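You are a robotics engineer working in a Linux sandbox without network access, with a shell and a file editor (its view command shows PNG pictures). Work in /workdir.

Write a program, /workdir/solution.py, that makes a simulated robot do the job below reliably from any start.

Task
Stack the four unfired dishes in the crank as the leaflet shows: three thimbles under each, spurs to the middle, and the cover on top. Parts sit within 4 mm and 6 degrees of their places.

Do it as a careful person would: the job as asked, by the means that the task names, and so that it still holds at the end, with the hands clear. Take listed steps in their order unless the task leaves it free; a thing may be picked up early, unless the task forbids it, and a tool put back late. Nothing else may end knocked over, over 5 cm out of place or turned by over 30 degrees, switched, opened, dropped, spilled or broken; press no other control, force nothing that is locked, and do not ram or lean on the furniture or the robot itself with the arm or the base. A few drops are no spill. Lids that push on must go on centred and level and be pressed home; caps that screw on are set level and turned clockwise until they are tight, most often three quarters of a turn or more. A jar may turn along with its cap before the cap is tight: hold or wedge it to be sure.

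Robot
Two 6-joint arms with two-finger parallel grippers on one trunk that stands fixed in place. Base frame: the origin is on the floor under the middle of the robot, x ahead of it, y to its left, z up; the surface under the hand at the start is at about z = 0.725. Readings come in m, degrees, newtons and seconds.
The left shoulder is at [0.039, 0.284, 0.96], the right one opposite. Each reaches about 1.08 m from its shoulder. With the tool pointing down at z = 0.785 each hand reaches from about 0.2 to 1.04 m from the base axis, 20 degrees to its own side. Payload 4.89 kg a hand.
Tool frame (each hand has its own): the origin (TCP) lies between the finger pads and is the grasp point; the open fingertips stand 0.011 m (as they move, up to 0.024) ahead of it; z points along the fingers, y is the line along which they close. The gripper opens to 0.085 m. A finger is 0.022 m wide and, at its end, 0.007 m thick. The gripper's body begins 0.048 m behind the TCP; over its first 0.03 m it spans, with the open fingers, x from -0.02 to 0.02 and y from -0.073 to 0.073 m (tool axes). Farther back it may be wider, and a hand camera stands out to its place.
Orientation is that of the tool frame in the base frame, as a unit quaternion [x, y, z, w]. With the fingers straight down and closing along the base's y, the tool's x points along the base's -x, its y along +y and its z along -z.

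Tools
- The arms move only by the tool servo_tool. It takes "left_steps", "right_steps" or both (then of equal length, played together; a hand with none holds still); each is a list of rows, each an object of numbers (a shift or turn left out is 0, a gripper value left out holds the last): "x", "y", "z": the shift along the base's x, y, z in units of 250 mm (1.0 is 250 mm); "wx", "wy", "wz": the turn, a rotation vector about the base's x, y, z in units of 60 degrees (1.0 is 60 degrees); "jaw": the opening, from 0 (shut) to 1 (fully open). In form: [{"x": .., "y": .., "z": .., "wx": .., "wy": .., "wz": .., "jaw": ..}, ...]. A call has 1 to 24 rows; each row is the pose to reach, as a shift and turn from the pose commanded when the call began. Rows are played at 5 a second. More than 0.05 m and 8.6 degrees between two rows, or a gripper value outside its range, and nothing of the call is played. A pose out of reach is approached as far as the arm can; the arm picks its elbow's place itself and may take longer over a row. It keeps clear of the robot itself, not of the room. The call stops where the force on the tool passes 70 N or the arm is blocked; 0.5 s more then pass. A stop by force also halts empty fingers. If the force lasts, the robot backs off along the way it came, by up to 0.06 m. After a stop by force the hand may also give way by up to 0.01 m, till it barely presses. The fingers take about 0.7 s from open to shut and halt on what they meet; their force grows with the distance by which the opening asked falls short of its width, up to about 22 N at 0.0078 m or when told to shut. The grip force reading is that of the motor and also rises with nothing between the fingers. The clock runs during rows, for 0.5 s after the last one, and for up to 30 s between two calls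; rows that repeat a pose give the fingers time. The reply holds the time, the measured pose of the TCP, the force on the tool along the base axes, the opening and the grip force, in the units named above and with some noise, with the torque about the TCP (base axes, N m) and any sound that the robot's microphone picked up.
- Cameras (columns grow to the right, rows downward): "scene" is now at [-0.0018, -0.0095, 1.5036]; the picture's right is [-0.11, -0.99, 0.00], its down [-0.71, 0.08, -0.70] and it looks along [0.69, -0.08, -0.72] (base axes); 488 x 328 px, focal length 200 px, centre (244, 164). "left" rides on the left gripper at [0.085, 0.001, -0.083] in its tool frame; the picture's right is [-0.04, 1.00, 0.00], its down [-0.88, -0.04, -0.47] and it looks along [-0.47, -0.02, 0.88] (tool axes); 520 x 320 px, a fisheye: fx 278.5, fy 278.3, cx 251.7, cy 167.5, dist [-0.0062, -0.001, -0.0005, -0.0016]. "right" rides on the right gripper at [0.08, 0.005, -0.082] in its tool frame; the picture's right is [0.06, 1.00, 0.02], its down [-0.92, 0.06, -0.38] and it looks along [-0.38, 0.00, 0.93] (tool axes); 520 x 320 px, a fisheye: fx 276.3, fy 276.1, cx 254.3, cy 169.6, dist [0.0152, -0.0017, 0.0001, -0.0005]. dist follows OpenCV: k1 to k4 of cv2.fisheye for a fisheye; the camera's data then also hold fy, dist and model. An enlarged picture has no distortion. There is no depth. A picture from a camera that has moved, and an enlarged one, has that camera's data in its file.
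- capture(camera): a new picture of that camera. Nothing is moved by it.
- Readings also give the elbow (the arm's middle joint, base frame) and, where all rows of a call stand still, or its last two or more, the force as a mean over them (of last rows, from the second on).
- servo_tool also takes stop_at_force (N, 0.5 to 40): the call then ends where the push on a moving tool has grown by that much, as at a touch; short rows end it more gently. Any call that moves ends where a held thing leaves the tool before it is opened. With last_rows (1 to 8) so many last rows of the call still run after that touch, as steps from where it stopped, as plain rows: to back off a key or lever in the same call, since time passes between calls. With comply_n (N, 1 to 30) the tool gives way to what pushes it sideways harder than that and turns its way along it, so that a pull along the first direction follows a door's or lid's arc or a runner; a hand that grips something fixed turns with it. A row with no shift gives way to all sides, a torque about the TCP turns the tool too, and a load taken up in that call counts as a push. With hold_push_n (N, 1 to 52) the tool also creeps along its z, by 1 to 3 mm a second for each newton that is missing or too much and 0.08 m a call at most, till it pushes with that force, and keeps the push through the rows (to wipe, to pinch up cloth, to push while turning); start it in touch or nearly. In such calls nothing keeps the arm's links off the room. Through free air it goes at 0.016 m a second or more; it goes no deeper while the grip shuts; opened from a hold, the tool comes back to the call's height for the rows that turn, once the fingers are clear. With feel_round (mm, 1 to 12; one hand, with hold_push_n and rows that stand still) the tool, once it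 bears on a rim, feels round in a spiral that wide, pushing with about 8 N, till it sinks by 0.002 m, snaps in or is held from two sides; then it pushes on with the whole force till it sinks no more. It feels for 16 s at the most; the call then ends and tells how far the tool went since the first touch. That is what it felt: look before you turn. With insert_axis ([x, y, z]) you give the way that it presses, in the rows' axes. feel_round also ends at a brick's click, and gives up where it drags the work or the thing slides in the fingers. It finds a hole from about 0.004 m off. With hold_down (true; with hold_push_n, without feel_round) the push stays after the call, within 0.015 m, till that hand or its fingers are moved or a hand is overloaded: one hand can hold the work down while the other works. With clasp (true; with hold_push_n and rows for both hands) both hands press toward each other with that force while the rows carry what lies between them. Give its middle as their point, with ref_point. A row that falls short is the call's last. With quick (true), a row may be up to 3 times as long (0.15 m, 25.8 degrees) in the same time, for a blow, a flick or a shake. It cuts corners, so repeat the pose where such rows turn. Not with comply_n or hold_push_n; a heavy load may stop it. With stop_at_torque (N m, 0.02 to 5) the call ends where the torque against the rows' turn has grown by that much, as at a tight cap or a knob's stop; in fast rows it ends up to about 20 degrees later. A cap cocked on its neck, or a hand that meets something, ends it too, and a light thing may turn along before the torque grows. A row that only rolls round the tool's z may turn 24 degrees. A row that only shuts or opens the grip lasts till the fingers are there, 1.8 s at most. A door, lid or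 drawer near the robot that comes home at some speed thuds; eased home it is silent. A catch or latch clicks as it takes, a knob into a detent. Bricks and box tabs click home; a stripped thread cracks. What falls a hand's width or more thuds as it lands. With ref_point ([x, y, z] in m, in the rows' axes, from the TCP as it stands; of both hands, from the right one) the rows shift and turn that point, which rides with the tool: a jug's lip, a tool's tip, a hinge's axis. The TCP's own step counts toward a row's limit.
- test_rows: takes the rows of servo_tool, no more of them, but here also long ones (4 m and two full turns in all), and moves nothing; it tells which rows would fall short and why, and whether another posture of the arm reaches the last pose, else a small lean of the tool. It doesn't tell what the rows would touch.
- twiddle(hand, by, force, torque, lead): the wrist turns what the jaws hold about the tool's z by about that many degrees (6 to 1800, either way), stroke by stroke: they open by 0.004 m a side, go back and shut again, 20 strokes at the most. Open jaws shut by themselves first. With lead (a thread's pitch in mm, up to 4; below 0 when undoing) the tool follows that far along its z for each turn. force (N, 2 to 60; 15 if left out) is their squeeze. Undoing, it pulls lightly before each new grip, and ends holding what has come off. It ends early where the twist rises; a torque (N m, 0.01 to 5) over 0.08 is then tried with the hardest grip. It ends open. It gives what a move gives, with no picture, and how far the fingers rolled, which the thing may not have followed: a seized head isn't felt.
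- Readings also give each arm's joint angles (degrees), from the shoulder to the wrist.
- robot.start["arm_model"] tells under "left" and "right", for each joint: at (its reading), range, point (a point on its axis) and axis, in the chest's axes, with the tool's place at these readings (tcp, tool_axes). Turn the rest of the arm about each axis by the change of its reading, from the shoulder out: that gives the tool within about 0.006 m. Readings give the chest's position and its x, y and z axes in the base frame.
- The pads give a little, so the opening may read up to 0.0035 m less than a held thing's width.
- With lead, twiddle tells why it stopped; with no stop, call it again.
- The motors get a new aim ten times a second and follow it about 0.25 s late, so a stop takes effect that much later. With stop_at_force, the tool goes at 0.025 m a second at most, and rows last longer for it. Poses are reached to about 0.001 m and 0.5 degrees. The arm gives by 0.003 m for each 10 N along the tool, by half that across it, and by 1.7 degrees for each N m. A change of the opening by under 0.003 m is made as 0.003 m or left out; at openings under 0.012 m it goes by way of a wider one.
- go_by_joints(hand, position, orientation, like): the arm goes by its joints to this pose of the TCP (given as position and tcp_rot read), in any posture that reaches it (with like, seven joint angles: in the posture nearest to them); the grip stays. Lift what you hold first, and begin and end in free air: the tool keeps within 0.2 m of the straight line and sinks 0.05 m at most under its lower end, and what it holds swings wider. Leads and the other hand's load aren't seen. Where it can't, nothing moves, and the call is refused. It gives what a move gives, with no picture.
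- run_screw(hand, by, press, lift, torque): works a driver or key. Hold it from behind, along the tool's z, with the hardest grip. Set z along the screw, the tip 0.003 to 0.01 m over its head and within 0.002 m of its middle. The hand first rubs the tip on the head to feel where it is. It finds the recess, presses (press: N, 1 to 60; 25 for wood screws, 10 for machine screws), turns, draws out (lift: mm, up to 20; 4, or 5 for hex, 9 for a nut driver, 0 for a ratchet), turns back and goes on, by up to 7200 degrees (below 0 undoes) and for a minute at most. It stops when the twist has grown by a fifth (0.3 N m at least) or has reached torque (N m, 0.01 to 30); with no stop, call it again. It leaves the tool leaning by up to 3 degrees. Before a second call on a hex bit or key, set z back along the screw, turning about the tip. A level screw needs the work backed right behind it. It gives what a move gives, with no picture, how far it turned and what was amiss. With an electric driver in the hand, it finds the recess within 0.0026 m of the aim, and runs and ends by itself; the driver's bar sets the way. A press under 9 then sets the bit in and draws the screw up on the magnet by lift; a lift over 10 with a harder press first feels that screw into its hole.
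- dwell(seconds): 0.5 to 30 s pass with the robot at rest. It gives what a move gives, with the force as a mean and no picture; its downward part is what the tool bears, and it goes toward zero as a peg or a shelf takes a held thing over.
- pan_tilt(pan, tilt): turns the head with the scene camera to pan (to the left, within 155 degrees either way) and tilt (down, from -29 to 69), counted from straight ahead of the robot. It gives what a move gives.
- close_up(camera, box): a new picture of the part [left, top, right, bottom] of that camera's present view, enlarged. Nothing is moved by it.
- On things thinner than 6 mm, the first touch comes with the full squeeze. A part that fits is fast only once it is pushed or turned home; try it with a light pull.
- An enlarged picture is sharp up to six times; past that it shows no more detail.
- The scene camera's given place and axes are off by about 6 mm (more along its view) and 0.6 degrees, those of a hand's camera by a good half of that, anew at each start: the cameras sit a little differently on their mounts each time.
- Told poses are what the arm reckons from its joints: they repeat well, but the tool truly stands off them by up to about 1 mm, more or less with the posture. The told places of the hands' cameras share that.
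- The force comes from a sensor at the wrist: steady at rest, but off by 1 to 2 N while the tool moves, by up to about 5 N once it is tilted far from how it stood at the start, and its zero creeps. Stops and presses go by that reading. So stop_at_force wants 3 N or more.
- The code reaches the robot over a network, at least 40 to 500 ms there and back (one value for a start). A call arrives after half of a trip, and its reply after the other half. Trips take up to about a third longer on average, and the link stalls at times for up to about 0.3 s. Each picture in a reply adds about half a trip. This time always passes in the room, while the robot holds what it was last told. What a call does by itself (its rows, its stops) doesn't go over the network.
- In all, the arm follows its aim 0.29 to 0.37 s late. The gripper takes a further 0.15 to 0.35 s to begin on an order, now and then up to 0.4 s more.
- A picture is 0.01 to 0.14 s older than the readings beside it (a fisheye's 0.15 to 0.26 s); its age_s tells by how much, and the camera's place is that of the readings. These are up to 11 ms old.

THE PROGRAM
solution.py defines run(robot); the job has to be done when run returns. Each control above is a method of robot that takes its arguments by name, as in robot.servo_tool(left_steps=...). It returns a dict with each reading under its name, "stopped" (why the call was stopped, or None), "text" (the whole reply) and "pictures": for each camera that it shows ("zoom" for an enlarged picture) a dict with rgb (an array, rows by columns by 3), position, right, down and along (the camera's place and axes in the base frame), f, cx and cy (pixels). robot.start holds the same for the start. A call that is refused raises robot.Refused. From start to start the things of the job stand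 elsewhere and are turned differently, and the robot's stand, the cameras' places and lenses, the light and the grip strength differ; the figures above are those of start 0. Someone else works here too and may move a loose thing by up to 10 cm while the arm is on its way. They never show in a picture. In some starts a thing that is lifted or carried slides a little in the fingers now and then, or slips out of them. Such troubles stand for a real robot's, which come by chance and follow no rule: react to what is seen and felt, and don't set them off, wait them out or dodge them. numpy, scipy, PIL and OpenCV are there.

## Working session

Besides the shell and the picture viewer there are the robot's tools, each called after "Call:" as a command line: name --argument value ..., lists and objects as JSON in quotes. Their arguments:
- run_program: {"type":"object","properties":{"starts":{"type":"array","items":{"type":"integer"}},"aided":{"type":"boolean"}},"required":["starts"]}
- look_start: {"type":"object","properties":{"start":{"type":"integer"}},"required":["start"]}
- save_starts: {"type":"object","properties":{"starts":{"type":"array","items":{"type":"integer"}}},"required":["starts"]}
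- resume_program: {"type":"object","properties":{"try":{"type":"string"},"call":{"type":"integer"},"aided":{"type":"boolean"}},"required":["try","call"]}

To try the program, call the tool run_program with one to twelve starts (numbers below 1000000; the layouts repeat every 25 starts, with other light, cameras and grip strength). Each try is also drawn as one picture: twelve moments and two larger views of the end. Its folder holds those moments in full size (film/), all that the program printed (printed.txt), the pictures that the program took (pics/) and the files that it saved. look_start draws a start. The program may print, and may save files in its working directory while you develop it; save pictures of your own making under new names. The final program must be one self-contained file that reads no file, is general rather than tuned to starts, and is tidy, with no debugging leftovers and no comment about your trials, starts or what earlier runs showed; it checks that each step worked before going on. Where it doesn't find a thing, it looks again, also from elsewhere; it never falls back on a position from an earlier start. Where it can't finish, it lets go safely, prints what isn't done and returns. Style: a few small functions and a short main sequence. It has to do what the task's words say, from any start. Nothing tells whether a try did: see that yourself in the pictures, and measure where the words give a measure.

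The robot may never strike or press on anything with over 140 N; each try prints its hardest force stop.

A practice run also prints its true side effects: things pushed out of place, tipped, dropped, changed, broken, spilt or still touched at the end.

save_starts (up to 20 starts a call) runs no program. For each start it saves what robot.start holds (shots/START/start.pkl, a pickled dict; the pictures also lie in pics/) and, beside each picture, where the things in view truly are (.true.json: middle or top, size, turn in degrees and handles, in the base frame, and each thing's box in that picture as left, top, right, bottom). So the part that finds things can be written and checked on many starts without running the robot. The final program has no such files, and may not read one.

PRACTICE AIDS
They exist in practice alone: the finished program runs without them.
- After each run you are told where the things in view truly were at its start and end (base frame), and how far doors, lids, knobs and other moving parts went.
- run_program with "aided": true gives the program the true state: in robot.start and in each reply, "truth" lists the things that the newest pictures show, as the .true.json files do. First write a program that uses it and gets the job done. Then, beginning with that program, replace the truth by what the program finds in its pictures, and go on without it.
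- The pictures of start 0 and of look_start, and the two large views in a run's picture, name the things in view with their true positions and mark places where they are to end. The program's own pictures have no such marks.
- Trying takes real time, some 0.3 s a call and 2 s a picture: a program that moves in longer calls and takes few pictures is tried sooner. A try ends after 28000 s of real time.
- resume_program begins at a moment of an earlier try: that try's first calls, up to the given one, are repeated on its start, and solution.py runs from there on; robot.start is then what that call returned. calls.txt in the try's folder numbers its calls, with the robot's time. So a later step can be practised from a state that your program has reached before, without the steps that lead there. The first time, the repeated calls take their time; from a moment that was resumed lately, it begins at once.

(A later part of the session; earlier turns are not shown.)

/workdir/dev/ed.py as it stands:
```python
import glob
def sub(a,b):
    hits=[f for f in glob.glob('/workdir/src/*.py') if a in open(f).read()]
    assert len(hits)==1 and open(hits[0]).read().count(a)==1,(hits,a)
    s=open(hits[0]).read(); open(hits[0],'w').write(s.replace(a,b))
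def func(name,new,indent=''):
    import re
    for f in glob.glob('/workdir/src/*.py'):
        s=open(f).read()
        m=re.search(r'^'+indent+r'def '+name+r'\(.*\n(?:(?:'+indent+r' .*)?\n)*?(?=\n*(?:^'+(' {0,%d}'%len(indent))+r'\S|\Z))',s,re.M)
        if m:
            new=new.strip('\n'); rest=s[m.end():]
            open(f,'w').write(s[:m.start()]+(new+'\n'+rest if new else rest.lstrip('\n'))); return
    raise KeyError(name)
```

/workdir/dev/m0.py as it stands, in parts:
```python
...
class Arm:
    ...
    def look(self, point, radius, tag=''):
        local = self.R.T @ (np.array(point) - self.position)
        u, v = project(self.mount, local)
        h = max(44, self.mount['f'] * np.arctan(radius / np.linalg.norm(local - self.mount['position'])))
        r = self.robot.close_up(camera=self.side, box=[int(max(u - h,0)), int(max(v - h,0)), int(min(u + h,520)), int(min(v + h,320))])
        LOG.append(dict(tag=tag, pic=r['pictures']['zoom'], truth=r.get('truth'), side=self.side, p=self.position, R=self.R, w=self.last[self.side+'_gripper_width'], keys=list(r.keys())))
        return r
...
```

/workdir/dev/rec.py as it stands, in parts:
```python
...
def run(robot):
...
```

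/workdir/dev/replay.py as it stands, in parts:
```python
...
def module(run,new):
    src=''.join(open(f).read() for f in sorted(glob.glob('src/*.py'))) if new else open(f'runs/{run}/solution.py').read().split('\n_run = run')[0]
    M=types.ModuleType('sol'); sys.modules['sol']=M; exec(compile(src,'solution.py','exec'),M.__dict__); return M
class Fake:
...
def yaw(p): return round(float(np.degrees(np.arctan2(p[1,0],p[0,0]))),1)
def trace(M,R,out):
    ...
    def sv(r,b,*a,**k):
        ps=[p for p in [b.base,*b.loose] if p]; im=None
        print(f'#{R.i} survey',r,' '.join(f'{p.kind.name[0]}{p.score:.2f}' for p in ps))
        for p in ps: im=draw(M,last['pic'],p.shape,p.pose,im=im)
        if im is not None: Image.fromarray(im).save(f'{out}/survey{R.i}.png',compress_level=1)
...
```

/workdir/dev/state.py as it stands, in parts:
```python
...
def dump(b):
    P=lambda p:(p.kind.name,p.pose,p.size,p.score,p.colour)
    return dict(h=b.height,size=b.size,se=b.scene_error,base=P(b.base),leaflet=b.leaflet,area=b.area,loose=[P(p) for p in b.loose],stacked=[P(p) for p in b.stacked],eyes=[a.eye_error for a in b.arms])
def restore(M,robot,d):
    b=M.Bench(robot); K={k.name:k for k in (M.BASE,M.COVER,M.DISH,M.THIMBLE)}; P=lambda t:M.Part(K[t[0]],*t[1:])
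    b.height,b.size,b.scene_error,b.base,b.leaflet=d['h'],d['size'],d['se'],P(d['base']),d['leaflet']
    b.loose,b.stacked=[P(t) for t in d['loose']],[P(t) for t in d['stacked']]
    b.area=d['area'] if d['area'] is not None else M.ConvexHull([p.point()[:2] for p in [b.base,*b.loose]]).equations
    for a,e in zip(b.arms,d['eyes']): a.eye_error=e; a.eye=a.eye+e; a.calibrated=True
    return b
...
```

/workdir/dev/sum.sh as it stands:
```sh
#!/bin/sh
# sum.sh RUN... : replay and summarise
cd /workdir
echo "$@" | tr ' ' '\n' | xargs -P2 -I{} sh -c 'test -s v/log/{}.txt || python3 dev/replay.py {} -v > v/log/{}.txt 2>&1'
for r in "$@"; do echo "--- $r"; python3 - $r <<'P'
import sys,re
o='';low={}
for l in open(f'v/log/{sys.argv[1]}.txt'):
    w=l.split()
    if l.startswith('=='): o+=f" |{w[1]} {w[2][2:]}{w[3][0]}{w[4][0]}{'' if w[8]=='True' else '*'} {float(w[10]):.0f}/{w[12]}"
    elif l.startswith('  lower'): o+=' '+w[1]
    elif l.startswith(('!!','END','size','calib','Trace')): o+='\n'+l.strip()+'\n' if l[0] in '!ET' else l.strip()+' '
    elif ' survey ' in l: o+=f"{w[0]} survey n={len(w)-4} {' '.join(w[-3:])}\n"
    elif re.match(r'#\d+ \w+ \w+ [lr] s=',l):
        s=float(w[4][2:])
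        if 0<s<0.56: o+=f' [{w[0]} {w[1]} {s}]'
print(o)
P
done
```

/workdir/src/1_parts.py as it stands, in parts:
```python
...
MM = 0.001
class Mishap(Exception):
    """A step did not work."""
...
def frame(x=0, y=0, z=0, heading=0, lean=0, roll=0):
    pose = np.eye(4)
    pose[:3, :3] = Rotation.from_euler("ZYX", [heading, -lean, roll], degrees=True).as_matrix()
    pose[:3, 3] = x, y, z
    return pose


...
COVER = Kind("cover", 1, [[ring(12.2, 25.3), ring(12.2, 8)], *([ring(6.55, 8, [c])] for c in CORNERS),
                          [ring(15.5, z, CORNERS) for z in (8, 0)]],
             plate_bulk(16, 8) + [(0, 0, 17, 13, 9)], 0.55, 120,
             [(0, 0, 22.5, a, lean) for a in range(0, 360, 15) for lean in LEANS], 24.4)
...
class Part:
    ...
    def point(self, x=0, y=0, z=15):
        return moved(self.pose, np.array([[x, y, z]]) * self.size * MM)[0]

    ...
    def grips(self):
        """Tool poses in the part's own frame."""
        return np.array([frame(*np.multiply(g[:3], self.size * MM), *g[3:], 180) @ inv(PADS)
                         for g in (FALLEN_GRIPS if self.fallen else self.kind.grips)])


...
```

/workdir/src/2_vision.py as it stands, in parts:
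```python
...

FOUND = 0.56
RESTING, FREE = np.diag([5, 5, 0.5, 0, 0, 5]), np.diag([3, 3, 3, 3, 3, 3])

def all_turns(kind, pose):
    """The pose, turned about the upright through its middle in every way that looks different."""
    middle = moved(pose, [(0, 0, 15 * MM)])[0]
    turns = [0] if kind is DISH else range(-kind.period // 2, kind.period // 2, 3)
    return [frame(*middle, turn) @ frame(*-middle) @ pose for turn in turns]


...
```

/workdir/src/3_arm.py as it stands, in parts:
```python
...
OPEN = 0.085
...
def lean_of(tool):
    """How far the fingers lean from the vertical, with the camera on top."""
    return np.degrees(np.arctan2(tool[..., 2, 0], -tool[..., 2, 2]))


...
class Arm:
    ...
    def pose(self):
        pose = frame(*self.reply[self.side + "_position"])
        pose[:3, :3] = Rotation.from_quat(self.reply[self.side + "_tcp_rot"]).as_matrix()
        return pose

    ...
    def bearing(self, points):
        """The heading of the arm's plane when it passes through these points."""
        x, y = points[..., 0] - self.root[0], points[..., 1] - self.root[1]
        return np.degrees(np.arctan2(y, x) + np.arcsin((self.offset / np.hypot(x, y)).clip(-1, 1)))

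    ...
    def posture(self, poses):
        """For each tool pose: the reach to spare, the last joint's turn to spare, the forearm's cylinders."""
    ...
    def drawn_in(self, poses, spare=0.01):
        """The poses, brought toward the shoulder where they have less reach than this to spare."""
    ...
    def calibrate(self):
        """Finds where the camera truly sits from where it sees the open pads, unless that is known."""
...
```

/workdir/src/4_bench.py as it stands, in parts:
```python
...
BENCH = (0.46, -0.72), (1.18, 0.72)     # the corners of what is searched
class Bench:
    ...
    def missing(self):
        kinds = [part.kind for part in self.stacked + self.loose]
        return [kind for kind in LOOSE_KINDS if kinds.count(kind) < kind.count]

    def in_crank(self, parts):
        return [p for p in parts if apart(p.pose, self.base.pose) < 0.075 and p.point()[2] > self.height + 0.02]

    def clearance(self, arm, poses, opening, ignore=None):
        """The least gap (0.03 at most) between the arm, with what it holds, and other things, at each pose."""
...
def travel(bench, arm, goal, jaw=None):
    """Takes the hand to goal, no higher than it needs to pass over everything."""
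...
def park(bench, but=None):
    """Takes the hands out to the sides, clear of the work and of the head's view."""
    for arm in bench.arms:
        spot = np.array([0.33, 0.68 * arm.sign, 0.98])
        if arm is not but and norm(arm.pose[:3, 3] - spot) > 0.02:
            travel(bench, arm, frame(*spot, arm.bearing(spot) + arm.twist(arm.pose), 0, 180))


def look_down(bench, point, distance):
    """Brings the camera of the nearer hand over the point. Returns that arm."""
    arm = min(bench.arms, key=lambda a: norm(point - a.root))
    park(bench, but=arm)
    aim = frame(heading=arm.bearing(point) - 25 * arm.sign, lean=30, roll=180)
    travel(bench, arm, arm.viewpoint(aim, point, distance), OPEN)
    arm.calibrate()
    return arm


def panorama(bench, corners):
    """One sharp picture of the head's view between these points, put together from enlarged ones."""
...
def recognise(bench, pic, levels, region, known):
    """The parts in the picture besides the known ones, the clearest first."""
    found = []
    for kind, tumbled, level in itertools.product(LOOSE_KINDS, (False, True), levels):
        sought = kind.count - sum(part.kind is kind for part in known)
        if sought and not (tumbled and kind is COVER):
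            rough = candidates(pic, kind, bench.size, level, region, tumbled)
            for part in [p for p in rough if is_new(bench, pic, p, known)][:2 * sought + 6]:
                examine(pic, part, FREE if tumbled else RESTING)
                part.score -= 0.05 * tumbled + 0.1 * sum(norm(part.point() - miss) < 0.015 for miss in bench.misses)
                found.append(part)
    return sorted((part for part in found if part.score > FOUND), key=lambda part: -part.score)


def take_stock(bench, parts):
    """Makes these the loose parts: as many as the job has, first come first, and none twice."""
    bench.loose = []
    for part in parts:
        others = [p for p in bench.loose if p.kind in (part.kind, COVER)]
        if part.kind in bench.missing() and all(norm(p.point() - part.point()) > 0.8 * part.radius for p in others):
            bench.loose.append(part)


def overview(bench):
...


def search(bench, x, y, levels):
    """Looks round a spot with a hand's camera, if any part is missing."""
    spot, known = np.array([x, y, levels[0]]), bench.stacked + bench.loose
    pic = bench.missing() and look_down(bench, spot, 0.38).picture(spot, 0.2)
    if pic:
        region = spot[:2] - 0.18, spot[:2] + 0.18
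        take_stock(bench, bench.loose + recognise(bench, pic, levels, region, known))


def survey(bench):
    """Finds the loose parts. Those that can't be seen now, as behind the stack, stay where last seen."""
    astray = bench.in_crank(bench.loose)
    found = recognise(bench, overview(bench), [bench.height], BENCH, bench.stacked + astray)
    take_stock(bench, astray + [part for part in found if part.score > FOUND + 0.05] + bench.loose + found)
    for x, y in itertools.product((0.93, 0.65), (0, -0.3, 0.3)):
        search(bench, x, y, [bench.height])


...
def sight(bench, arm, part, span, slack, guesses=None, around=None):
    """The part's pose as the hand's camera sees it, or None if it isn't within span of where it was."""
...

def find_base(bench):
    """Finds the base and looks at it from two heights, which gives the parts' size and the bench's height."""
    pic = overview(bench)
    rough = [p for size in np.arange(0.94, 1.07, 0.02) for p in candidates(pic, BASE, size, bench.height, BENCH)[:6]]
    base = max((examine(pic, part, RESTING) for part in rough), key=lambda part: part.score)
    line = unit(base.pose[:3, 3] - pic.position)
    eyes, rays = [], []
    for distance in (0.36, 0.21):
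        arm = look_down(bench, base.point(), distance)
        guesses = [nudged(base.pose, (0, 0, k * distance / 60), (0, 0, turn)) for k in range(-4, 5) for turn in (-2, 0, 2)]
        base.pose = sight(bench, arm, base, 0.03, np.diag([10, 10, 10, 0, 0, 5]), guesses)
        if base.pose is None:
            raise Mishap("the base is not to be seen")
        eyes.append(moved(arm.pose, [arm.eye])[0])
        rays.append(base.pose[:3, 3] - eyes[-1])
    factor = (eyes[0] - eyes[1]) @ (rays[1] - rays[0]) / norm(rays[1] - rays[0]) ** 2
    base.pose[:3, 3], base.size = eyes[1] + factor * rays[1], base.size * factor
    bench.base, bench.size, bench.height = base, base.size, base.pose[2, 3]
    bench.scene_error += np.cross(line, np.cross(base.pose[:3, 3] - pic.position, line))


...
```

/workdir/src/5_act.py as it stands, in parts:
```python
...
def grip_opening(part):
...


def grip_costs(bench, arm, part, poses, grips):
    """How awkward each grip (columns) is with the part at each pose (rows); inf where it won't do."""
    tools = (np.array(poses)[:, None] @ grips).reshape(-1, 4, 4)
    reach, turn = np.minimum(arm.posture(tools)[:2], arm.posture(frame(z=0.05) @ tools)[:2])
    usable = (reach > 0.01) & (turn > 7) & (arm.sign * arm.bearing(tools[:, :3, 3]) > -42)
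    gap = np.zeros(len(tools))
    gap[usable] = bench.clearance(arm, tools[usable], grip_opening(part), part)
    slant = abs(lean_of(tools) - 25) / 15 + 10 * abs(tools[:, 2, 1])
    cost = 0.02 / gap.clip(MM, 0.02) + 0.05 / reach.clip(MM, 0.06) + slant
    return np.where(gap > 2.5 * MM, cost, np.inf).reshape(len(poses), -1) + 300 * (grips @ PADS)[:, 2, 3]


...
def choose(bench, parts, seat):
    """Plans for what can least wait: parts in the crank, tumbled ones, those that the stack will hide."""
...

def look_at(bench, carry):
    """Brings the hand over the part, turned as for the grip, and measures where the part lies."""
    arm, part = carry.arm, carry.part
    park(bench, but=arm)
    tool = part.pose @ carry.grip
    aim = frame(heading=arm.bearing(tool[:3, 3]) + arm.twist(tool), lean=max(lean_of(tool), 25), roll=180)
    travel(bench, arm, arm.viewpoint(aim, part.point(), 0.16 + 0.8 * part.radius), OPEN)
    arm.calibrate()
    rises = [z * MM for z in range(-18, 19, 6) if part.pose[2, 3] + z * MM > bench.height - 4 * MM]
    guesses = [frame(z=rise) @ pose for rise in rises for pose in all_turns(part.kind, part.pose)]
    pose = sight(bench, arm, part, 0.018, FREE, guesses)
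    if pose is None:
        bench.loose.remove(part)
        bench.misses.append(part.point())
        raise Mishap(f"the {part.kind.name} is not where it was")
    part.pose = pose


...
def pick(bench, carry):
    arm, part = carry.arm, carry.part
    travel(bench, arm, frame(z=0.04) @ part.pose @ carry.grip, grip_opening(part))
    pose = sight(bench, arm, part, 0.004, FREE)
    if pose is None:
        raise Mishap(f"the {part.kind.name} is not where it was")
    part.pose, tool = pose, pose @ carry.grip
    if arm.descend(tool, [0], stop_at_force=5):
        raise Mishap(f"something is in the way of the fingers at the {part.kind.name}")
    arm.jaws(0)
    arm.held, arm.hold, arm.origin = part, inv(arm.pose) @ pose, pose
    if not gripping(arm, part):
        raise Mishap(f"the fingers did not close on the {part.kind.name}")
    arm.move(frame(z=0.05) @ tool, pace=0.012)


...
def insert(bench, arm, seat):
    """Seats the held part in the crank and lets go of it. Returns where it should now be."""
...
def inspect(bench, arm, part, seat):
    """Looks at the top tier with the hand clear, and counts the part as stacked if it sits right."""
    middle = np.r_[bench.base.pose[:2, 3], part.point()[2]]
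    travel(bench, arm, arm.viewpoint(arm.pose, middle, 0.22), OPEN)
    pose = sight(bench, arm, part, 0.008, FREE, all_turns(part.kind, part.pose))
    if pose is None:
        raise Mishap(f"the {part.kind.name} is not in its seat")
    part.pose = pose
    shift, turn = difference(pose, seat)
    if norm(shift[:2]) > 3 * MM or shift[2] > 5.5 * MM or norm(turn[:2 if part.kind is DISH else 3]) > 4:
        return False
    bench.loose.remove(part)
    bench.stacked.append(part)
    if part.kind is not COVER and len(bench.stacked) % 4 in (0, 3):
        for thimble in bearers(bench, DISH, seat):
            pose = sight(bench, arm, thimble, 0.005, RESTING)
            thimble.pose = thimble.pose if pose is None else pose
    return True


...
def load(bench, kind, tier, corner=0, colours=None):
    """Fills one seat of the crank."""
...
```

Call:
run_program --starts '[4,6,7]' --aided true

```text
start 4: the program ran to its end; ended at 2786 s after 940 calls; force stops 0; side effects: none; picture: runs/022_start4/film.png
truly, at the start (base frame, m): crank base middle [0.879, 0.122, 0.734], turned 89.0 degrees; kiln thimble middle [0.638, 0.295, 0.743], turned 68.0 degrees; kiln thimble middle [0.808, -0.196, 0.743], turned 2.0 degrees; kiln thimble middle [0.631, 0.223, 0.743], turned 128.0 degrees; unfired dish middle [0.829, 0.569, 0.733], turned 19.0 degrees; kiln thimble middle [0.713, -0.193, 0.743], turned 75.0 degrees; kiln thimble middle [0.612, 0.409, 0.743], turned -11.0 degrees; kiln thimble middle [0.664, -0.02, 0.743], turned 61.0 degrees; unfired dish middle [0.954, -0.024, 0.733], turned 44.0 degrees; kiln thimble middle [0.587, 0.309, 0.743], turned -90.0 degrees; kiln thimble middle [0.92, -0.295, 0.743], turned 64.0 degrees; kiln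 thimble middle [0.763, 0.432, 0.743], turned 19.0 degrees; unfired dish middle [0.86, 0.292, 0.733], turned -79.0 degrees; kiln thimble middle [0.799, -0.332, 0.743], turned 49.0 degrees; kiln thimble middle [0.739, 0.269, 0.743], turned -70.0 degrees; kiln thimble middle [0.734, -0.049, 0.743], turned -91.0 degrees
truly, at the end (base frame, m): crank base middle [0.879, 0.122, 0.734], turned 89.0 degrees; kiln thimble middle [0.839, 0.124, 0.82], turned -1.0 degrees; kiln thimble middle [0.838, 0.123, 0.757], turned -2.0 degrees; kiln thimble middle [0.922, 0.072, 0.82], turned 119.0 degrees; unfired dish middle [0.895, 0.122, 0.754], turned -9.0 degrees; kiln thimble middle [0.922, 0.073, 0.852], turned 118.0 degrees; kiln thimble middle [0.686, 0.279, 0.732], turned -95.0 degrees; kiln thimble middle [0.922, 0.072, 0.789], turned 120.0 degrees; unfired dish middle [0.894, 0.122, 0.785], turned 55.0 degrees; kiln thimble middle [0.923, 0.169, 0.82], turned -122.0 degrees; kiln thimble middle [0.922, 0.072, 0.757], turned 119.0 degrees; kiln thimble middle [0.838, 0.124, 0.789], turned -1.0 degrees; unfired dish middle [0.895, 0.122, 0.817], turned -93.0 degrees; kiln thimble middle [0.923, 0.168, 0.852], turned -121.0 degrees; kiln thimble middle [0.924, 0.17, 0.757], turned -121.0 degrees; kiln thimble middle [0.924, 0.169, 0.789], turned -121.0 degrees
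the right hand did not get there: test drop; looking again
the right hand did not get there: test drop; looking again
the left hand did not get there: test drop; looking again
the left hand did not get there: test drop; looking again
the left hand did not get there: test drop; looking again
the left hand did not get there: test drop; looking again
the thimble is not where it was; looking again
the left hand did not get there: test drop; looking again
the left hand did not get there: test drop; looking again
the right hand did not get there: it fell short; looking again
the next part is not to be seen, or no hand can get at it; looking again
the next part is not to be seen, or no hand can get at it; looking again
the next part is not to be seen, or no hand can get at it; looking again
the next part is not to be seen, or no hand can get at it; looking again
the next part is not to be seen, or no hand can get at it; looking again
the next part is not to be seen, or no hand can get at it; looking again
the next part is not to be seen, or no hand can get at it; looking again
the next part is not to be seen, or no hand can get at it; looking again
the next part is not to be seen, or no hand can get at it; looking again
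the next part is not to be seen, or no hand can get at it; looking again
Not done, a thimble could not be stacked. Left to stack: {'cover': 1, 'dish': 1, 'thimble': 1}

start 6: the program ran to its end; ended at 1685 s after 594 calls; force stops 0; side effects: thimble was dropped, not set down; picture: runs/022_start6/film.png
truly, at the start (base frame, m): crank base middle [0.818, -0.163, 0.727], turned -5.0 degrees; kiln thimble middle [0.579, -0.074, 0.736], turned -70.0 degrees; kiln thimble middle [0.671, -0.471, 0.736], turned 160.0 degrees; kiln thimble middle [0.676, -0.098, 0.736], turned -43.0 degrees; unfired dish middle [0.764, -0.372, 0.726], turned 55.0 degrees; kiln thimble middle [0.874, -0.598, 0.736], turned 36.0 degrees; kiln thimble middle [0.811, 0.09, 0.736], turned -165.0 degrees; kiln thimble middle [0.657, -0.398, 0.736], turned 141.0 degrees; unfired dish middle [0.705, 0.079, 0.726], turned -95.0 degrees; kiln thimble middle [0.671, 0.214, 0.736], turned -38.0 degrees; kiln thimble middle [0.577, -0.553, 0.736], turned -95.0 degrees; kiln thimble middle [0.942, 0.029, 0.736], turned -120.0 degrees; unfired dish middle [0.842, 0.241, 0.726], turned 83.0 degrees; kiln thimble middle [0.909, -0.537, 0.736], turned -119.0 degrees; kiln thimble middle [0.772, -0.003, 0.736], turned -136.0 degrees; kiln thimble middle [0.63, -0.513, 0.736], turned -170.0 degrees
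truly, at the end (base frame, m): crank base middle [0.818, -0.163, 0.727], turned -5.0 degrees; kiln thimble middle [0.579, -0.074, 0.736], turned -70.0 degrees; kiln thimble middle [0.671, -0.471, 0.736], turned 160.0 degrees; kiln thimble middle [0.676, -0.098, 0.736], turned -43.0 degrees; unfired dish middle [0.816, -0.179, 0.746], turned 81.0 degrees; kiln thimble middle [0.838, -0.534, 0.73], turned 39.0 degrees; kiln thimble middle [0.863, -0.211, 0.75], turned 144.0 degrees; kiln thimble middle [0.664, -0.318, 0.725], turned -50.0 degrees; unfired dish middle [0.705, 0.079, 0.726], turned -95.0 degrees; kiln thimble middle [0.671, 0.214, 0.736], turned -38.0 degrees; kiln thimble middle [0.577, -0.553, 0.736], turned -95.0 degrees; kiln thimble middle [0.766, -0.202, 0.75], turned 24.0 degrees; unfired dish middle [0.842, 0.241, 0.726], turned 83.0 degrees; kiln thimble middle [0.822, -0.123, 0.75], turned -95.0 degrees; kiln thimble middle [0.772, -0.003, 0.736], turned -136.0 degrees; kiln thimble middle [0.63, -0.513, 0.736], turned -170.0 degrees
the thimble is not where it was; looking again
the right hand did not get there: test drop; looking again
the right hand did not get there: test drop; looking again
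the right hand did not get there: test drop; looking again
the thimble is not where it was; looking again
the thimble is not where it was; looking again
the right hand did not get there: test drop; looking again
the right hand did not get there: test drop; looking again
the thimble is not where it was; looking again
the thimble is not where it was; looking again
the thimble is not where it was; looking again
the thimble is not where it was; looking again
the thimble is not where it was; looking again
the thimble is not where it was; looking again
the thimble is not where it was; looking again
the thimble is not where it was; looking again
the thimble is not where it was; looking again
Not done, a thimble could not be stacked. Left to stack: {'cover': 1, 'dish': 3, 'thimble': 9}

start 7: the program ran to its end; ended at 3695 s after 1140 calls; force stops 0; side effects: none; picture: runs/022_start7/film.png
truly, at the start (base frame, m): crank base middle [0.9, -0.037, 0.744], turned -35.0 degrees; kiln thimble middle [0.99, 0.274, 0.752], turned -164.0 degrees; kiln thimble middle [0.742, -0.254, 0.752], turned -37.0 degrees; kiln thimble middle [0.871, 0.32, 0.752], turned 38.0 degrees; unfired dish middle [0.661, 0.279, 0.742], turned 127.0 degrees; kiln thimble middle [0.746, -0.405, 0.752], turned -113.0 degrees; kiln thimble middle [0.796, 0.158, 0.752], turned 12.0 degrees; kiln thimble middle [0.807, -0.385, 0.752], turned -22.0 degrees; unfired dish middle [0.683, -0.025, 0.742], turned -16.0 degrees; kiln thimble middle [0.761, 0.111, 0.752], turned 54.0 degrees; kiln thimble middle [0.797, -0.33, 0.752], turned -94.0 degrees; kiln thimble middle [0.709, 0.085, 0.752], turned -96.0 degrees; unfired dish middle [1.016, -0.22, 0.742], turned -180.0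 degrees; kiln thimble middle [0.712, -0.201, 0.752], turned -139.0 degrees; kiln thimble middle [0.796, 0.261, 0.752], turned 48.0 degrees; kiln thimble middle [0.789, -0.455, 0.752], turned 157.0 degrees
truly, at the end (base frame, m): crank base middle [0.9, -0.037, 0.744], turned -35.0 degrees; kiln thimble middle [0.915, -0.099, 0.796], turned 115.0 degrees; kiln thimble middle [0.837, -0.045, 0.766], turned -5.0 degrees; kiln thimble middle [0.923, -0.004, 0.766], turned -125.0 degrees; unfired dish middle [0.893, -0.049, 0.762], turned 109.0 degrees; kiln thimble middle [0.922, -0.005, 0.827], turned -124.0 degrees; kiln thimble middle [0.746, 0.179, 0.741], turned 105.0 degrees; kiln thimble middle [0.837, -0.045, 0.827], turned -2.0 degrees; unfired dish middle [0.891, -0.05, 0.793], turned -20.0 degrees; kiln thimble middle [0.837, -0.045, 0.858], turned -5.0 degrees; kiln thimble middle [0.915, -0.1, 0.766], turned 115.0 degrees; kiln thimble middle [0.922, -0.005, 0.857], turned -125.0 degrees; unfired dish middle [0.892, -0.049, 0.823], turned -171.0 degrees; kiln thimble middle [0.923, -0.004, 0.796], turned -126.0 degrees; kiln thimble middle [0.915, -0.099, 0.827], turned 116.0 degrees; kiln thimble middle [0.837, -0.045, 0.796], turned -4.0 degrees
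the left hand did not get there: test drop; looking again
the left hand did not get there: test drop; looking again
the right hand did not get there: test drop; looking again
the left hand did not get there: test drop; looking again
the right hand did not get there: test drop; looking again
the right hand did not get there: test drop; looking again
the thimble is not where it was; looking again
the thimble is not where it was; looking again
the thimble is not where it was; looking again
the right hand did not get there: test drop; looking again
the right hand did not get there: test drop; looking again
the next part is not to be seen, or no hand can get at it; looking again
the thimble is not where it was; looking again
the thimble is not where it was; looking again
the thimble is not where it was; looking again
the thimble is not where it was; looking again
the thimble is not where it was; looking again
the thimble is not where it was; looking again
the thimble is not where it was; looking again
the thimble is not where it was; looking again
the thimble has slipped; looking again
Not done, a thimble could not be stacked. Left to stack: {'cover': 1, 'dish': 1, 'thimble': 1}
```

```bash
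cd /workdir && python3 - <<'E'
s=open('dev/replay.py').read()
s=s.replace("""        for p in ps: im=draw""","""        P=lambda p:(p.kind.name,p.pose,p.size,p.score,p.colour)
        pickle.dump(dict(h=b.height,size=b.size,se=b.scene_error,base=P(b.base),leaflet=b.leaflet,area=b.area,loose=[P(p) for p in b.loose],stacked=[P(p) for p in b.stacked],eyes=[a.eye_error for a in b.arms]),open(f'{out}/state{R.i}.pkl','wb'))
        for p in ps: im=draw""")
open('dev/replay.py','w').write(s)
E
export OMP_NUM_THREADS=1 OPENBLAS_NUM_THREADS=1; (nohup dev/sum.sh 022_start4 022_start7 022_start6 > /tmp/s.txt 2>&1 &) ; sleep 1; cat > /tmp/prof.py <<'E'
import sys,cProfile,pstats
sys.path.insert(0,'dev')
from state import *
M=module(None,True); R=Fake('019_start10'); b=restore(M,R,pickle.load(open('v/cases/019_start10_state.pkl','rb')))
R.i=max(i for i in range(40) if R.log[i][0]=='capture')
def f():
    pic=M.panorama(b,[(x,y,0.72) for x in (0.46,1.18) for y in (-0.72,0.72)])
    print([round(p.score,2) for p in M.recognise(b,pic,[b.height],M.BENCH,[])])
cProfile.run('f()','/tmp/prof'); pstats.Stats('/tmp/prof').sort_stats('tottime').print_stats(10)
E
python3 /tmp/prof.py | cut -c1-150 | grep -v '^$' | tail -16
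```

```text
[np.float64(0.92), np.float64(0.85), np.float64(0.83), np.float64(0.83), np.float64(0.8), np.float64(0.79), np.float64(0.77), np.float64(0.76), np.flo
Mon Jan  4 23:01:33 2027    /tmp/prof
         13625004 function calls (13578261 primitive calls) in 101.159 seconds
   Ordered by: internal time
   List reduced from 585 to 10 due to restriction <10>
   ncalls  tottime  percall  cumtime  percall filename:lineno(function)
    17171   43.042    0.003   43.042    0.003 {matchTemplate}
    18544   26.917    0.001   44.819    0.002 solution.py:202(outline)
      624    4.752    0.008    4.752    0.008 {built-in method scipy.ndimage._nd_image.min_or_max_filter1d}
   255201    1.738    0.000    1.738    0.000 {method 'reduce' of 'numpy.ufunc' objects}
      218    1.172    0.005    1.172    0.005 {warpPerspective}
   126012    1.134    0.000    1.134    0.000 solution.py:178(project)
```

```bash
cd /workdir && while ! test -s /tmp/s.txt; do sleep 10; done; sleep 2; cat /tmp/s.txt
```

```text
Still running in the background as job /tmp/bash_jobs.1000/4a763688a8cd (pid 4976).
```

```bash
cd /workdir && for r in 4 7 6; do grep -E "^ *#" v/log/022_start$r.txt | tail -1 | cut -c1-60; done; dev/sum.sh 022_start4 022_start7
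```

```text
#779 pick thimble r s=0.87
#827 pick thimble r s=0.78 [709.8  91.3 731.1] -96.0 d [ 0.1
--- 022_start4
calib True [0.5 0.7 8.1] calib True [-4.3  1.9  0.5] size 1.0435 height 0.7219 #44 survey n=17 t0.71 t0.71 d0.69
 |#48 0tr -124/35
!! #53 MISHAP the right hand did not get there: test drop
size 1.0430 height 0.7220 #90 survey n=17 t0.71 t0.70 d0.70
 |#94 0tr* -0/-30
!! #99 MISHAP the right hand did not get there: test drop
size 1.0427 height 0.7220 #136 survey n=17 t0.73 t0.72 d0.71
 |#140 0tr -124/35 -0.4 |#165 1tl 169/25 -0.3 |#184 2tl 34/25
!! #190 MISHAP the left hand did not get there: test drop
#212 survey n=15 t0.73 t0.72 d0.71
 |#215 2tl* 0/-31
!! #221 MISHAP the left hand did not get there: test drop
#241 survey n=15 t0.70 d0.68 t0.68
 |#244 2tl* 0/-31 0.1 |#257 2tl -34/25
!! #263 MISHAP the left hand did not get there: test drop
#283 survey n=15 d0.71 t0.71 t0.69
 |#287 2tl* 0/-18
!! #293 MISHAP the left hand did not get there: test drop
#335 survey n=15 t0.72 d0.71 t0.58
 |#349 2tr -11/25 -0.0 |#374 3dl 60/25 [#396 take_aim 0.14] 0.6 [#413 look_at 0.11]
!! #413 MISHAP the thimble is not where it was
#434 survey n=13 t0.71 t0.70 t0.58
 |#437 4tl -146/25
!! #443 MISHAP the left hand did not get there: test drop
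#463 survey n=13 t0.71 t0.61 t0.58
 |#466 4tr* 0/-36 -0.5 |#482 4tl -146/25
!! #488 MISHAP the left hand did not get there: test drop
#508 survey n=13 c0.74 t0.71 t0.58
 |#512 4tl* 0/-0 7.0 |#529 4tr* 0/-35 -0.3 |#546 4tl -169/25 1.0 |#566 5tl 146/25 0.9 |#595 6tl -34/25 0.5 |#617 7dl -45/25 -0.3 |#642 8tl 169/25 0.9 |#661 9tl 34/25 1.4 |#680 10tl 34/25 0.9 |#703 11dl 45/25 0.9 |#731 12tr -79/35 [#738 check_hold 0.55] 0.5
!! #758 MISHAP the right hand did not get there: it fell short
#772 survey n=4 t0.79 c0.76 t0.61
 |#777 13tr* -146/25
--- 022_start7
calib True [-1.  -0.8  0.7] calib True [-0.6 -0.2 -0.4] size 1.0080 height 0.7305 #51 survey n=17 t0.70 d0.69 t0.67
 |#54 0tl 79/25 1.5 |#75 1tl* 146/25 1.3 |#89 1tl 11/25
!! #94 MISHAP the left hand did not get there: test drop
#117 survey n=16 t0.72 t0.70 d0.69
 |#121 1tl* 0/-25
!! #127 MISHAP the left hand did not get there: test drop
#150 survey n=16 t0.70 t0.70 d0.69
 |#153 1tl* 0/-25 1.8 |#170 1tr -34/25
!! #176 MISHAP the right hand did not get there: test drop
#201 survey n=16 t0.72 t0.70 d0.69
 |#205 1tr* 0/-36 [#207 pick 0.55] 1.1 |#225 1tl -34/25
!! #231 MISHAP the left hand did not get there: test drop
#256 survey n=16 t0.74 t0.72 d0.70
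 |#260 1tr* 0/-23 0.8 |#274 1tr -34/25 1.2 |#294 2tr -146/25
!! #300 MISHAP the right hand did not get there: test drop
 25.0#322 survey n=15 t0.72 t0.72 d0.68
 |#325 2tr -146/25 0.8 |#352 3dl 45/25 1.8 |#382 4tr 169/25 1.1 |#409 5tr 34/25
!! #415 MISHAP the right hand did not get there: test drop
#438 survey n=12 t0.74 t0.72 d0.68

!! #441 MISHAP the thimble is not where it was
#465 survey n=12 t0.74 t0.71 d0.70

!! #468 MISHAP the thimble is not where it was
#492 survey n=12 t0.73 d0.69 t0.61

!! #495 MISHAP the thimble is not where it was
#541 survey n=11 t0.75 t0.74 d0.69
 |#545 5tr -34/25 1.6 |#567 6tr -34/25 0.8 |#590 7dr -30/25
!! #596 MISHAP the right hand did not get there: test drop
#641 survey n=9 t0.75 t0.74 d0.69
 |#647 7dr -30/25
!! #653 MISHAP the right hand did not get there: test drop
#698 survey n=9 t0.76 t0.74 d0.67
 |#704 7dr -30/25 0.5 |#731 8tr 169/25 1.8 |#752 9tr -34/25 1.7 |#773 10tr -146/25 1.5 |#798 11dr -30/25 0.5 |#825 12tr 169/25grep: v/log/022_start6.txt: No such file or directory
```

```bash
cd /workdir && sed -n '/^== #409 /,/^!! #468/p' v/log/022_start7.txt | cut -c1-130 | tail -n +6| head -22; sed -n '/^== #731 /,/^#772/p' v/log/022_start4.txt | cut -c1-220 | tail -12; cat > dev/tr.py <<'E'
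"""tr.py RUN CALL... : loose/tilted things by the truth, and the believed state"""
import sys,pickle,os,numpy as np
s,l=pickle.load(open(f'/workdir/runs/{sys.argv[1]}/log.pkl','rb'))
for c in map(int,sys.argv[2:]):
    T=l[c-1][2]['truth']; b=np.array(s['truth'][0]['centre'][:2])
    print(c,'true',*[f"{t['name'].split()[1][0]}({t['centre'][0]*1000:.0f} {t['centre'][1]*1000:.0f} {t['centre'][2]*1000:.0f})/{t['tilt']}" for t in T[1:] if np.linalg.norm(t['centre'][:2]-b)>0.075 or t['tilt']>3])
    for f in (f'/workdir/v/ov/{sys.argv[1]}/state{c}.pkl',f'/workdir/runs/{sys.argv[1]}/state{c}.pkl'):
        if os.path.exists(f):
            print('  mine',*['%s(%.0f %.0f %.0f)/%.0f %.2f'%(k[0],*(p@[0,0,0.02 if k[0]=='t' else 0.01,1])[:3]*1000,np.degrees(np.arccos(min(1,p[2,2]))),sc) for k,p,_,sc,_ in pickle.load(open(f,'rb'))['loose']]); break
E
python3 dev/tr.py 022_start7 438 541; python3 dev/tr.py 022_start4 335 772
```

```text
  #414 t=1196.0 r [784.3 151.5 815.3] F [1.2, 1.1, -1.4] w 0.0237 
  #415 t=1200.2 r [784.8  78.1 821.4] F [1.0, 1.0, -1.2] w 0.0 TEST DROP
!! #415 MISHAP the right hand did not get there: test drop
the right hand did not get there: test drop; looking again
  #416 t=1205.7 r [ 582.9 -258.7  980.1] F [0.3, 1.0, -0.9] w 0.0 
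  #417 t=1211.0 r [ 329.8 -680.2  980. ] F [0.5, 0.6, -0.3] w 0.0 
  #418 t=1216.5 r [ 646.4 -307.  1023. ] F [0.5, 0.3, -1.0] w 0.0853 
  #419 t=1220.2 r [ 836.2  -83.5 1023.9] F [1.2, 0.0, -1.2] w 0.0853 
  #421 t=1249.1 r [ 504.1 -475.  1024.2] F [1.8, 0.1, -0.5] w 0.0853 
  #422 t=1252.8 r [ 329.8 -679.7  979.8] F [0.7, 0.6, -0.7] w 0.0853 
#438 survey None b0.85 d0.89 d0.86 c0.83 t0.82 t0.82 t0.81 t0.81 t0.79 t0.75 t0.74 t0.72 d0.68
  #439 t=1290.7 r [ 428.9 -450.2  979.4] F [0.3, -0.1, -0.8] w 0.0853 
  #440 t=1296.2 r [ 564.3 -132.2  980. ] F [1.1, 0.3, -0.2] w 0.0853 
  #441 t=1300.3 r [682.   91.3 812.3] F [0.6, 0.0, 0.9] w 0.0853 
!! #441 MISHAP the thimble is not where it was
the thimble is not where it was; looking again
  #442 t=1305.8 r [ 494.5 -296.8  980.6] F [0.7, 0.7, 0.1] w 0.0853 
  #443 t=1310.5 r [ 329.4 -679.8  980. ] F [1.1, 0.1, -0.5] w 0.0853 
  #444 t=1316.0 r [ 487.9 -493.  1023.4] F [0.6, 0.0, -0.7] w 0.0853 
  #445 t=1321.5 r [ 757.  -176.6 1023.2] F [1.0, 0.0, -1.1] w 0.0853 
  #446 t=1323.8 r [ 837.   -83.4 1023.2] F [1.0, -0.3, -0.7] w 0.0853 
  #448 t=1352.0 r [ 503.6 -474.8 1023.6] F [0.9, 0.0, -1.2] w 0.0853 
  #752 t=2319.0 r [919.1  60.5 867.5] F [-0.5, 0.3, 3.3] w 0.024 
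  lower 0.5 F [-0.5, 0.3, 3.3] w 0.024
  #753 t=2321.2 r [919.1  60.3 866.4] F [-0.8, 0.7, 1.8] w 0.036 
  #754 t=2323.5 r [918.9  60.6 916.5] F [-1.0, 0.9, 0.6] w 0.036 
  #755 t=2325.9 r [861.9  86.  946.9] F [-0.3, 0.7, 1.0] w 0.0852 
#756 inspect thimble r s=0.78 [926.8  66.2 829.6] 118.7 d [0.5 0.4 1. ] [-0.1 -0.5 -0.3]
  #757 t=2332.8 r [ 557.  -323.2  946.6] F [-1.0, 1.1, 1.5] w 0.0852 
  #758 t=2335.0 r [ 463.5 -451.5  947.3] F [-0.9, 1.3, 2.3] w 0.0852 right hand out of reach, approached as far as the arm can: row 7 (row 7: the arm would meet the robot's body; short by 0.012 m and 2.0 degrees)
!! #758 MISHAP the right hand did not get there: it fell short
the right hand did not get there: it fell short; looking again
  #759 t=2339.5 r [ 329.1 -680.   979.6] F [-0.6, 0.2, 1.3] w 0.0852 
#772 survey None b0.83 d0.81 t0.79 c0.76 t0.61
438 true t(653 160 752)/0 t(746 -405 752)/0 t(747 179 741)/92 t(807 -385 752)/0 d(683 -25 742)/0 t(761 111 752)/0 t(709 85 752)/0 d(1016 -220 742)/0 t(773 259 752)/0 t(789 -455 752)/0
  mine d(880 159 741)/0 0.89 d(680 -25 741)/0 0.86 c(968 -430 741)/0 0.83 t(708 92 750)/0 0.82 t(748 175 742)/93 0.82 t(743 -399 750)/0 0.81 t(796 -383 750)/0 0.81 t(658 161 750)/0 0.79 t(756 107 750)/0 0.75 t(780 263 750)/0 0.74 t(789 -458 750)/0 0.72 d(1014 -222 741)/0 0.68
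541 true t(653 160 752)/0 t(746 -405 752)/0 t(747 179 741)/92 t(807 -385 752)/0 d(683 -25 742)/0 t(761 111 752)/0 t(709 85 752)/0 d(1016 -220 742)/0 t(773 259 752)/0 t(789 -455 752)/0
  mine d(880 159 741)/0 0.89 d(680 -25 741)/0 0.85 c(968 -430 741)/0 0.83 t(708 92 750)/0 0.81 t(796 -383 750)/0 0.81 t(743 -399 750)/0 0.81 t(658 161 750)/0 0.78 t(756 107 750)/0 0.75 t(780 263 750)/0 0.75 t(789 -458 750)/0 0.74 d(1014 -222 741)/0 0.69
335 true t(635 295 743)/0 t(808 -196 743)/0 t(631 223 743)/0 d(829 569 733)/0 t(713 -193 743)/0 t(684 279 732)/92 t(664 -20 743)/0 d(954 -24 733)/0 t(587 309 743)/0 t(726 339 743)/0 d(860 292 733)/0 t(799 -332 743)/0 t(734 -49 743)/0
  mine d(954 -24 732)/0 0.84 d(975 -170 732)/0 0.83 d(861 290 732)/0 0.82 t(803 -194 742)/0 0.81 t(636 289 742)/0 0.80 t(638 219 742)/0 0.80 c(686 95 731)/0 0.76 t(590 317 742)/0 0.76 t(796 -336 742)/0 0.75 t(736 -39 742)/0 0.74 t(713 -197 742)/0 0.73 t(721 341 742)/0 0.73 t(663 -23 742)/0 0.72 d(830 563 732)/0 0.71 t(496 -484 742)/0 0.58
772 true t(686 279 732)/92 t(799 -332 743)/0
  mine d(975 -170 732)/0 0.81 t(796 -335 742)/0 0.79 c(686 94 731)/0 0.76 t(689 286 733)/93 0.61
```

```bash
cd /workdir && cat > /tmp/p.py <<'E'
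import sys,pickle
sys.path.insert(0,'dev')
from state import *
np.set_printoptions(precision=3)
M=module(None,True); R=Fake('022_start4'); b=restore(M,R,pickle.load(open('v/ov/022_start4/state772.pkl','rb')))
p=b.loose[-1]; print(p.pose)
for arm in b.arms:
    tools=p.pose@p.grips()
    r,t=arm.posture(tools)[:2]; r2=arm.posture(M.frame(z=.05)@tools)[0]; g=b.clearance(arm,tools,M.grip_opening(p),p)
    for gr,tool,*x in zip(M.FALLEN_GRIPS,tools,r,r2,t,g): print(gr,yaw(tool),np.array(x),arm.bearing(tool[:3,3]))
for i in (754,756,757,758):
    r=R.log[i][2]; print(r['right_joint angles'],r['right_position'],M.Rotation.from_quat(r['right_tcp_rot']).as_euler('ZYX',degrees=True))
print(R.start['arm_model']['right']['range'])
E
python3 /tmp/p.py
```

```text
[[-0.044  0.089  0.995  0.669]
 [ 0.006  0.996 -0.089  0.287]
 [-0.999  0.002 -0.045  0.734]
 [ 0.     0.     0.     1.   ]]
(-4, 0, 21, 0, 58) -5.0 [ 0.119  0.114 -1.693  0.03 ] -0.12917747453822834
(-4, 0, 21, 0, 64) -5.1 [ 0.147  0.141 -1.354  0.03 ] -0.11887422604908945
(-4, 0, 21, 0, 70) -5.1 [ 0.176  0.17  -1.028  0.03 ] -0.10788843656097716
(-4, 0, 19, 0, 90) -5.1 [ 0.274  0.269 -0.068  0.03 ] -0.05118266705404219
(-12.5, 0, 19, 0, 90) -5.1 [ 0.273  0.267 -0.073  0.03 ] -0.05575547094920999
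(-4, 0, 21, 0, 58) -5.0 [-0.127 -0.13  29.053  0.03 ] 39.66360573075661
(-4, 0, 21, 0, 64) -5.1 [-0.107 -0.111 31.59   0.03 ] 39.72090721190589
(-4, 0, 21, 0, 70) -5.1 [-0.088 -0.092 33.868  0.03 ] 39.78170525922979
(-4, 0, 19, 0, 90) -5.1 [-0.026 -0.03  39.692  0.03 ] 40.09140763599402
(-12.5, 0, 19, 0, 90) -5.1 [-0.027 -0.031 39.674  0.03 ] 40.07356707137983
[21.4, 54.0, 0.0, 53.5, 140.5, 79.5, 164.8] [0.8619, 0.086, 0.9469] [  39.535  -34.54  -179.538]
[-13.8, 1.9, 0.0, 143.2, 183.6, 71.1, 157.8] [0.557, -0.3232, 0.9466] [ 15.201 -42.348 179.906]
[-40.1, -18.0, 0.0, 159.1, 179.0, 65.3, 151.9] [0.4635, -0.4515, 0.9473] [  -3.398  -44.196 -179.857]
[-64.9, -15.5, 0.0, 127.7, 112.3, 90.1, 159.5] [0.3291, -0.68, 0.9796] [-44.411  -0.087 179.788]
[[-170.0, 170.0], [-95.0, 112.0], [0.0, 0.0], [2.0, 164.0], [-66.0, 273.0], [-170.0, 170.0], [-175.0, 175.0]]
```

```bash
cd /workdir && cat > /tmp/e.py <<'E'
import sys; sys.path.insert(0,'dev')
from ed import *
import re
s=open('src/1_parts.py').read()
s=re.sub(r"FALLEN_GRIPS = .*\n","""FALLEN_GRIPS = [(-over, 0, 21, 90 - 90 * way, way * lean) for over in (5, 12) for way in (1, -1)
                for lean in (26, 32, 58, 64, 70, 90, 115)]
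""",s); open('src/1_parts.py','w').write(s)
func('viewpoint','''
    def viewpoint(self, point, distance, twist):
        """A pose within reach from which the camera looks down at the point, with about this twist."""
        turns, leans = np.array(list(itertools.product(range(20, 341, 5), (28, 36, 44)))).T
        poses = np.array([frame(0, 0, 0, self.bearing(point) + turn, lean, 180) for turn, lean in zip(turns, leans)])
        poses[:, :3, 3] = point - poses[:, :3, :3] @ (self.eye + distance * self.eye_axes[2])
        short = np.maximum(0.02 - self.posture(poses)[0], 0)
        return self.drawn_in(poses)[np.argmin(abs(turns - twist) / 30 + leans / 8 + 50 * short)]
''','    ')
func('look_down','''
def look_down(bench, point, distance, arm=None, tool=None):
    """Brings a camera over the point: the arm's, turned like tool, or the nearer one. Returns the arm."""
    arm = arm or min(bench.arms, key=lambda a: norm(point - a.root))
    park(bench, but=arm)
    twist = 180 + 150 * arm.sign if tool is None else arm.twist(tool)
    travel(bench, arm, arm.viewpoint(point, distance, twist), OPEN)
    arm.calibrate()
    return arm
''')
func('look_at','')
sub('''def find_base(bench):''','''def look_at(bench, part, arm=None, tool=None):
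    """Measures from close by how the part lies. Returns whether it is there."""
    arm = look_down(bench, part.point(), 0.16 + 0.8 * part.radius, arm, tool)
    rises = [z * MM for z in range(-18, 19, 6) if part.pose[2, 3] + z * MM > bench.height - 4 * MM or z == 0]
    guesses = [frame(z=rise) @ pose for rise in rises for pose in all_turns(part.kind, part.pose)]
    pose = sight(bench, arm, part, 0.018, FREE, guesses)
    if pose is None:
        bench.misses.append(part.point())
    else:
        part.pose, part.score = pose, 1
    return pose is not None


def find_base(bench):''')
func('take_stock','''
def take_stock(bench, parts):
    """Adds these to the loose parts until all are there, none twice, and doubtful ones after a closer look."""
    for part in parts:
        others = [p for p in bench.loose if p.kind in (part.kind, COVER)]
        twice = any(norm(p.point() - part.point()) < 0.8 * part.radius for p in others)
        if part.kind in bench.missing() and not twice and (part.score > CLEAR or look_at(bench, part)):
            bench.loose.append(part)
''')
sub("take_stock(bench, bench.loose + recognise(","take_stock(bench, recognise(")
sub("""    astray = bench.in_crank(bench.loose)
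    found = recognise(bench, overview(bench), [bench.height], BENCH, bench.stacked + astray)
    take_stock(bench, astray + [part for part in found if part.score > FOUND + 0.05] + bench.loose + found)""",
"""    pic = overview(bench)
    before, bench.loose = bench.loose, bench.in_crank(bench.loose)
    found = recognise(bench, pic, [bench.height], BENCH, bench.stacked + bench.loose)
    take_stock(bench, [part for part in found if part.score > CLEAR] + before + found)""")
sub("FOUND = 0.56\n","DOUBTFUL, FOUND, CLEAR = 0.5, 0.56, 0.63     # shares of a shape's edges\n")
sub("if part.score > FOUND), key","if part.score > DOUBTFUL), key")
sub("""    travel(bench, arm, arm.viewpoint(arm.pose, middle, 0.22), OPEN)""","""    look_down(bench, middle, 0.22, arm, arm.pose)""")
sub("""    look_at(bench, carry)
    exact = choose(bench, [carry.part], seat)
    if exact.arm is not carry.arm:
        look_at(bench, exact)
    pick""","""    if not look_at(bench, carry.part, carry.arm, carry.part.pose @ carry.grip):
        bench.loose.remove(carry.part)
        raise Mishap(f"the {carry.part.kind.name} is not where it was")
    exact = choose(bench, [carry.part], seat)
    pick""")
sub("""    travel(bench, arm, frame(z=0.04) @ part.pose @ carry.grip""","""    park(bench, but=arm)
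    travel(bench, arm, frame(z=0.04) @ part.pose @ carry.grip""")
sub("""    usable = (reach > 0.01) & (turn > 7) & (arm.sign * arm.bearing(tools[:, :3, 3]) > -42)
""","""    usable = (reach > 0.01) & (reach < 0.6) & (turn > 7) & (lean_of(tools) > -38)
    usable &= arm.sign * arm.bearing(tools[:, :3, 3]) > -42
""")
E
python3 /tmp/e.py; cat /tmp/s.txt | tail -5; tail -1 v/log/022_start6.txt
```

```text
tail: cannot open 'v/log/022_start6.txt' for reading: No such file or directory
```

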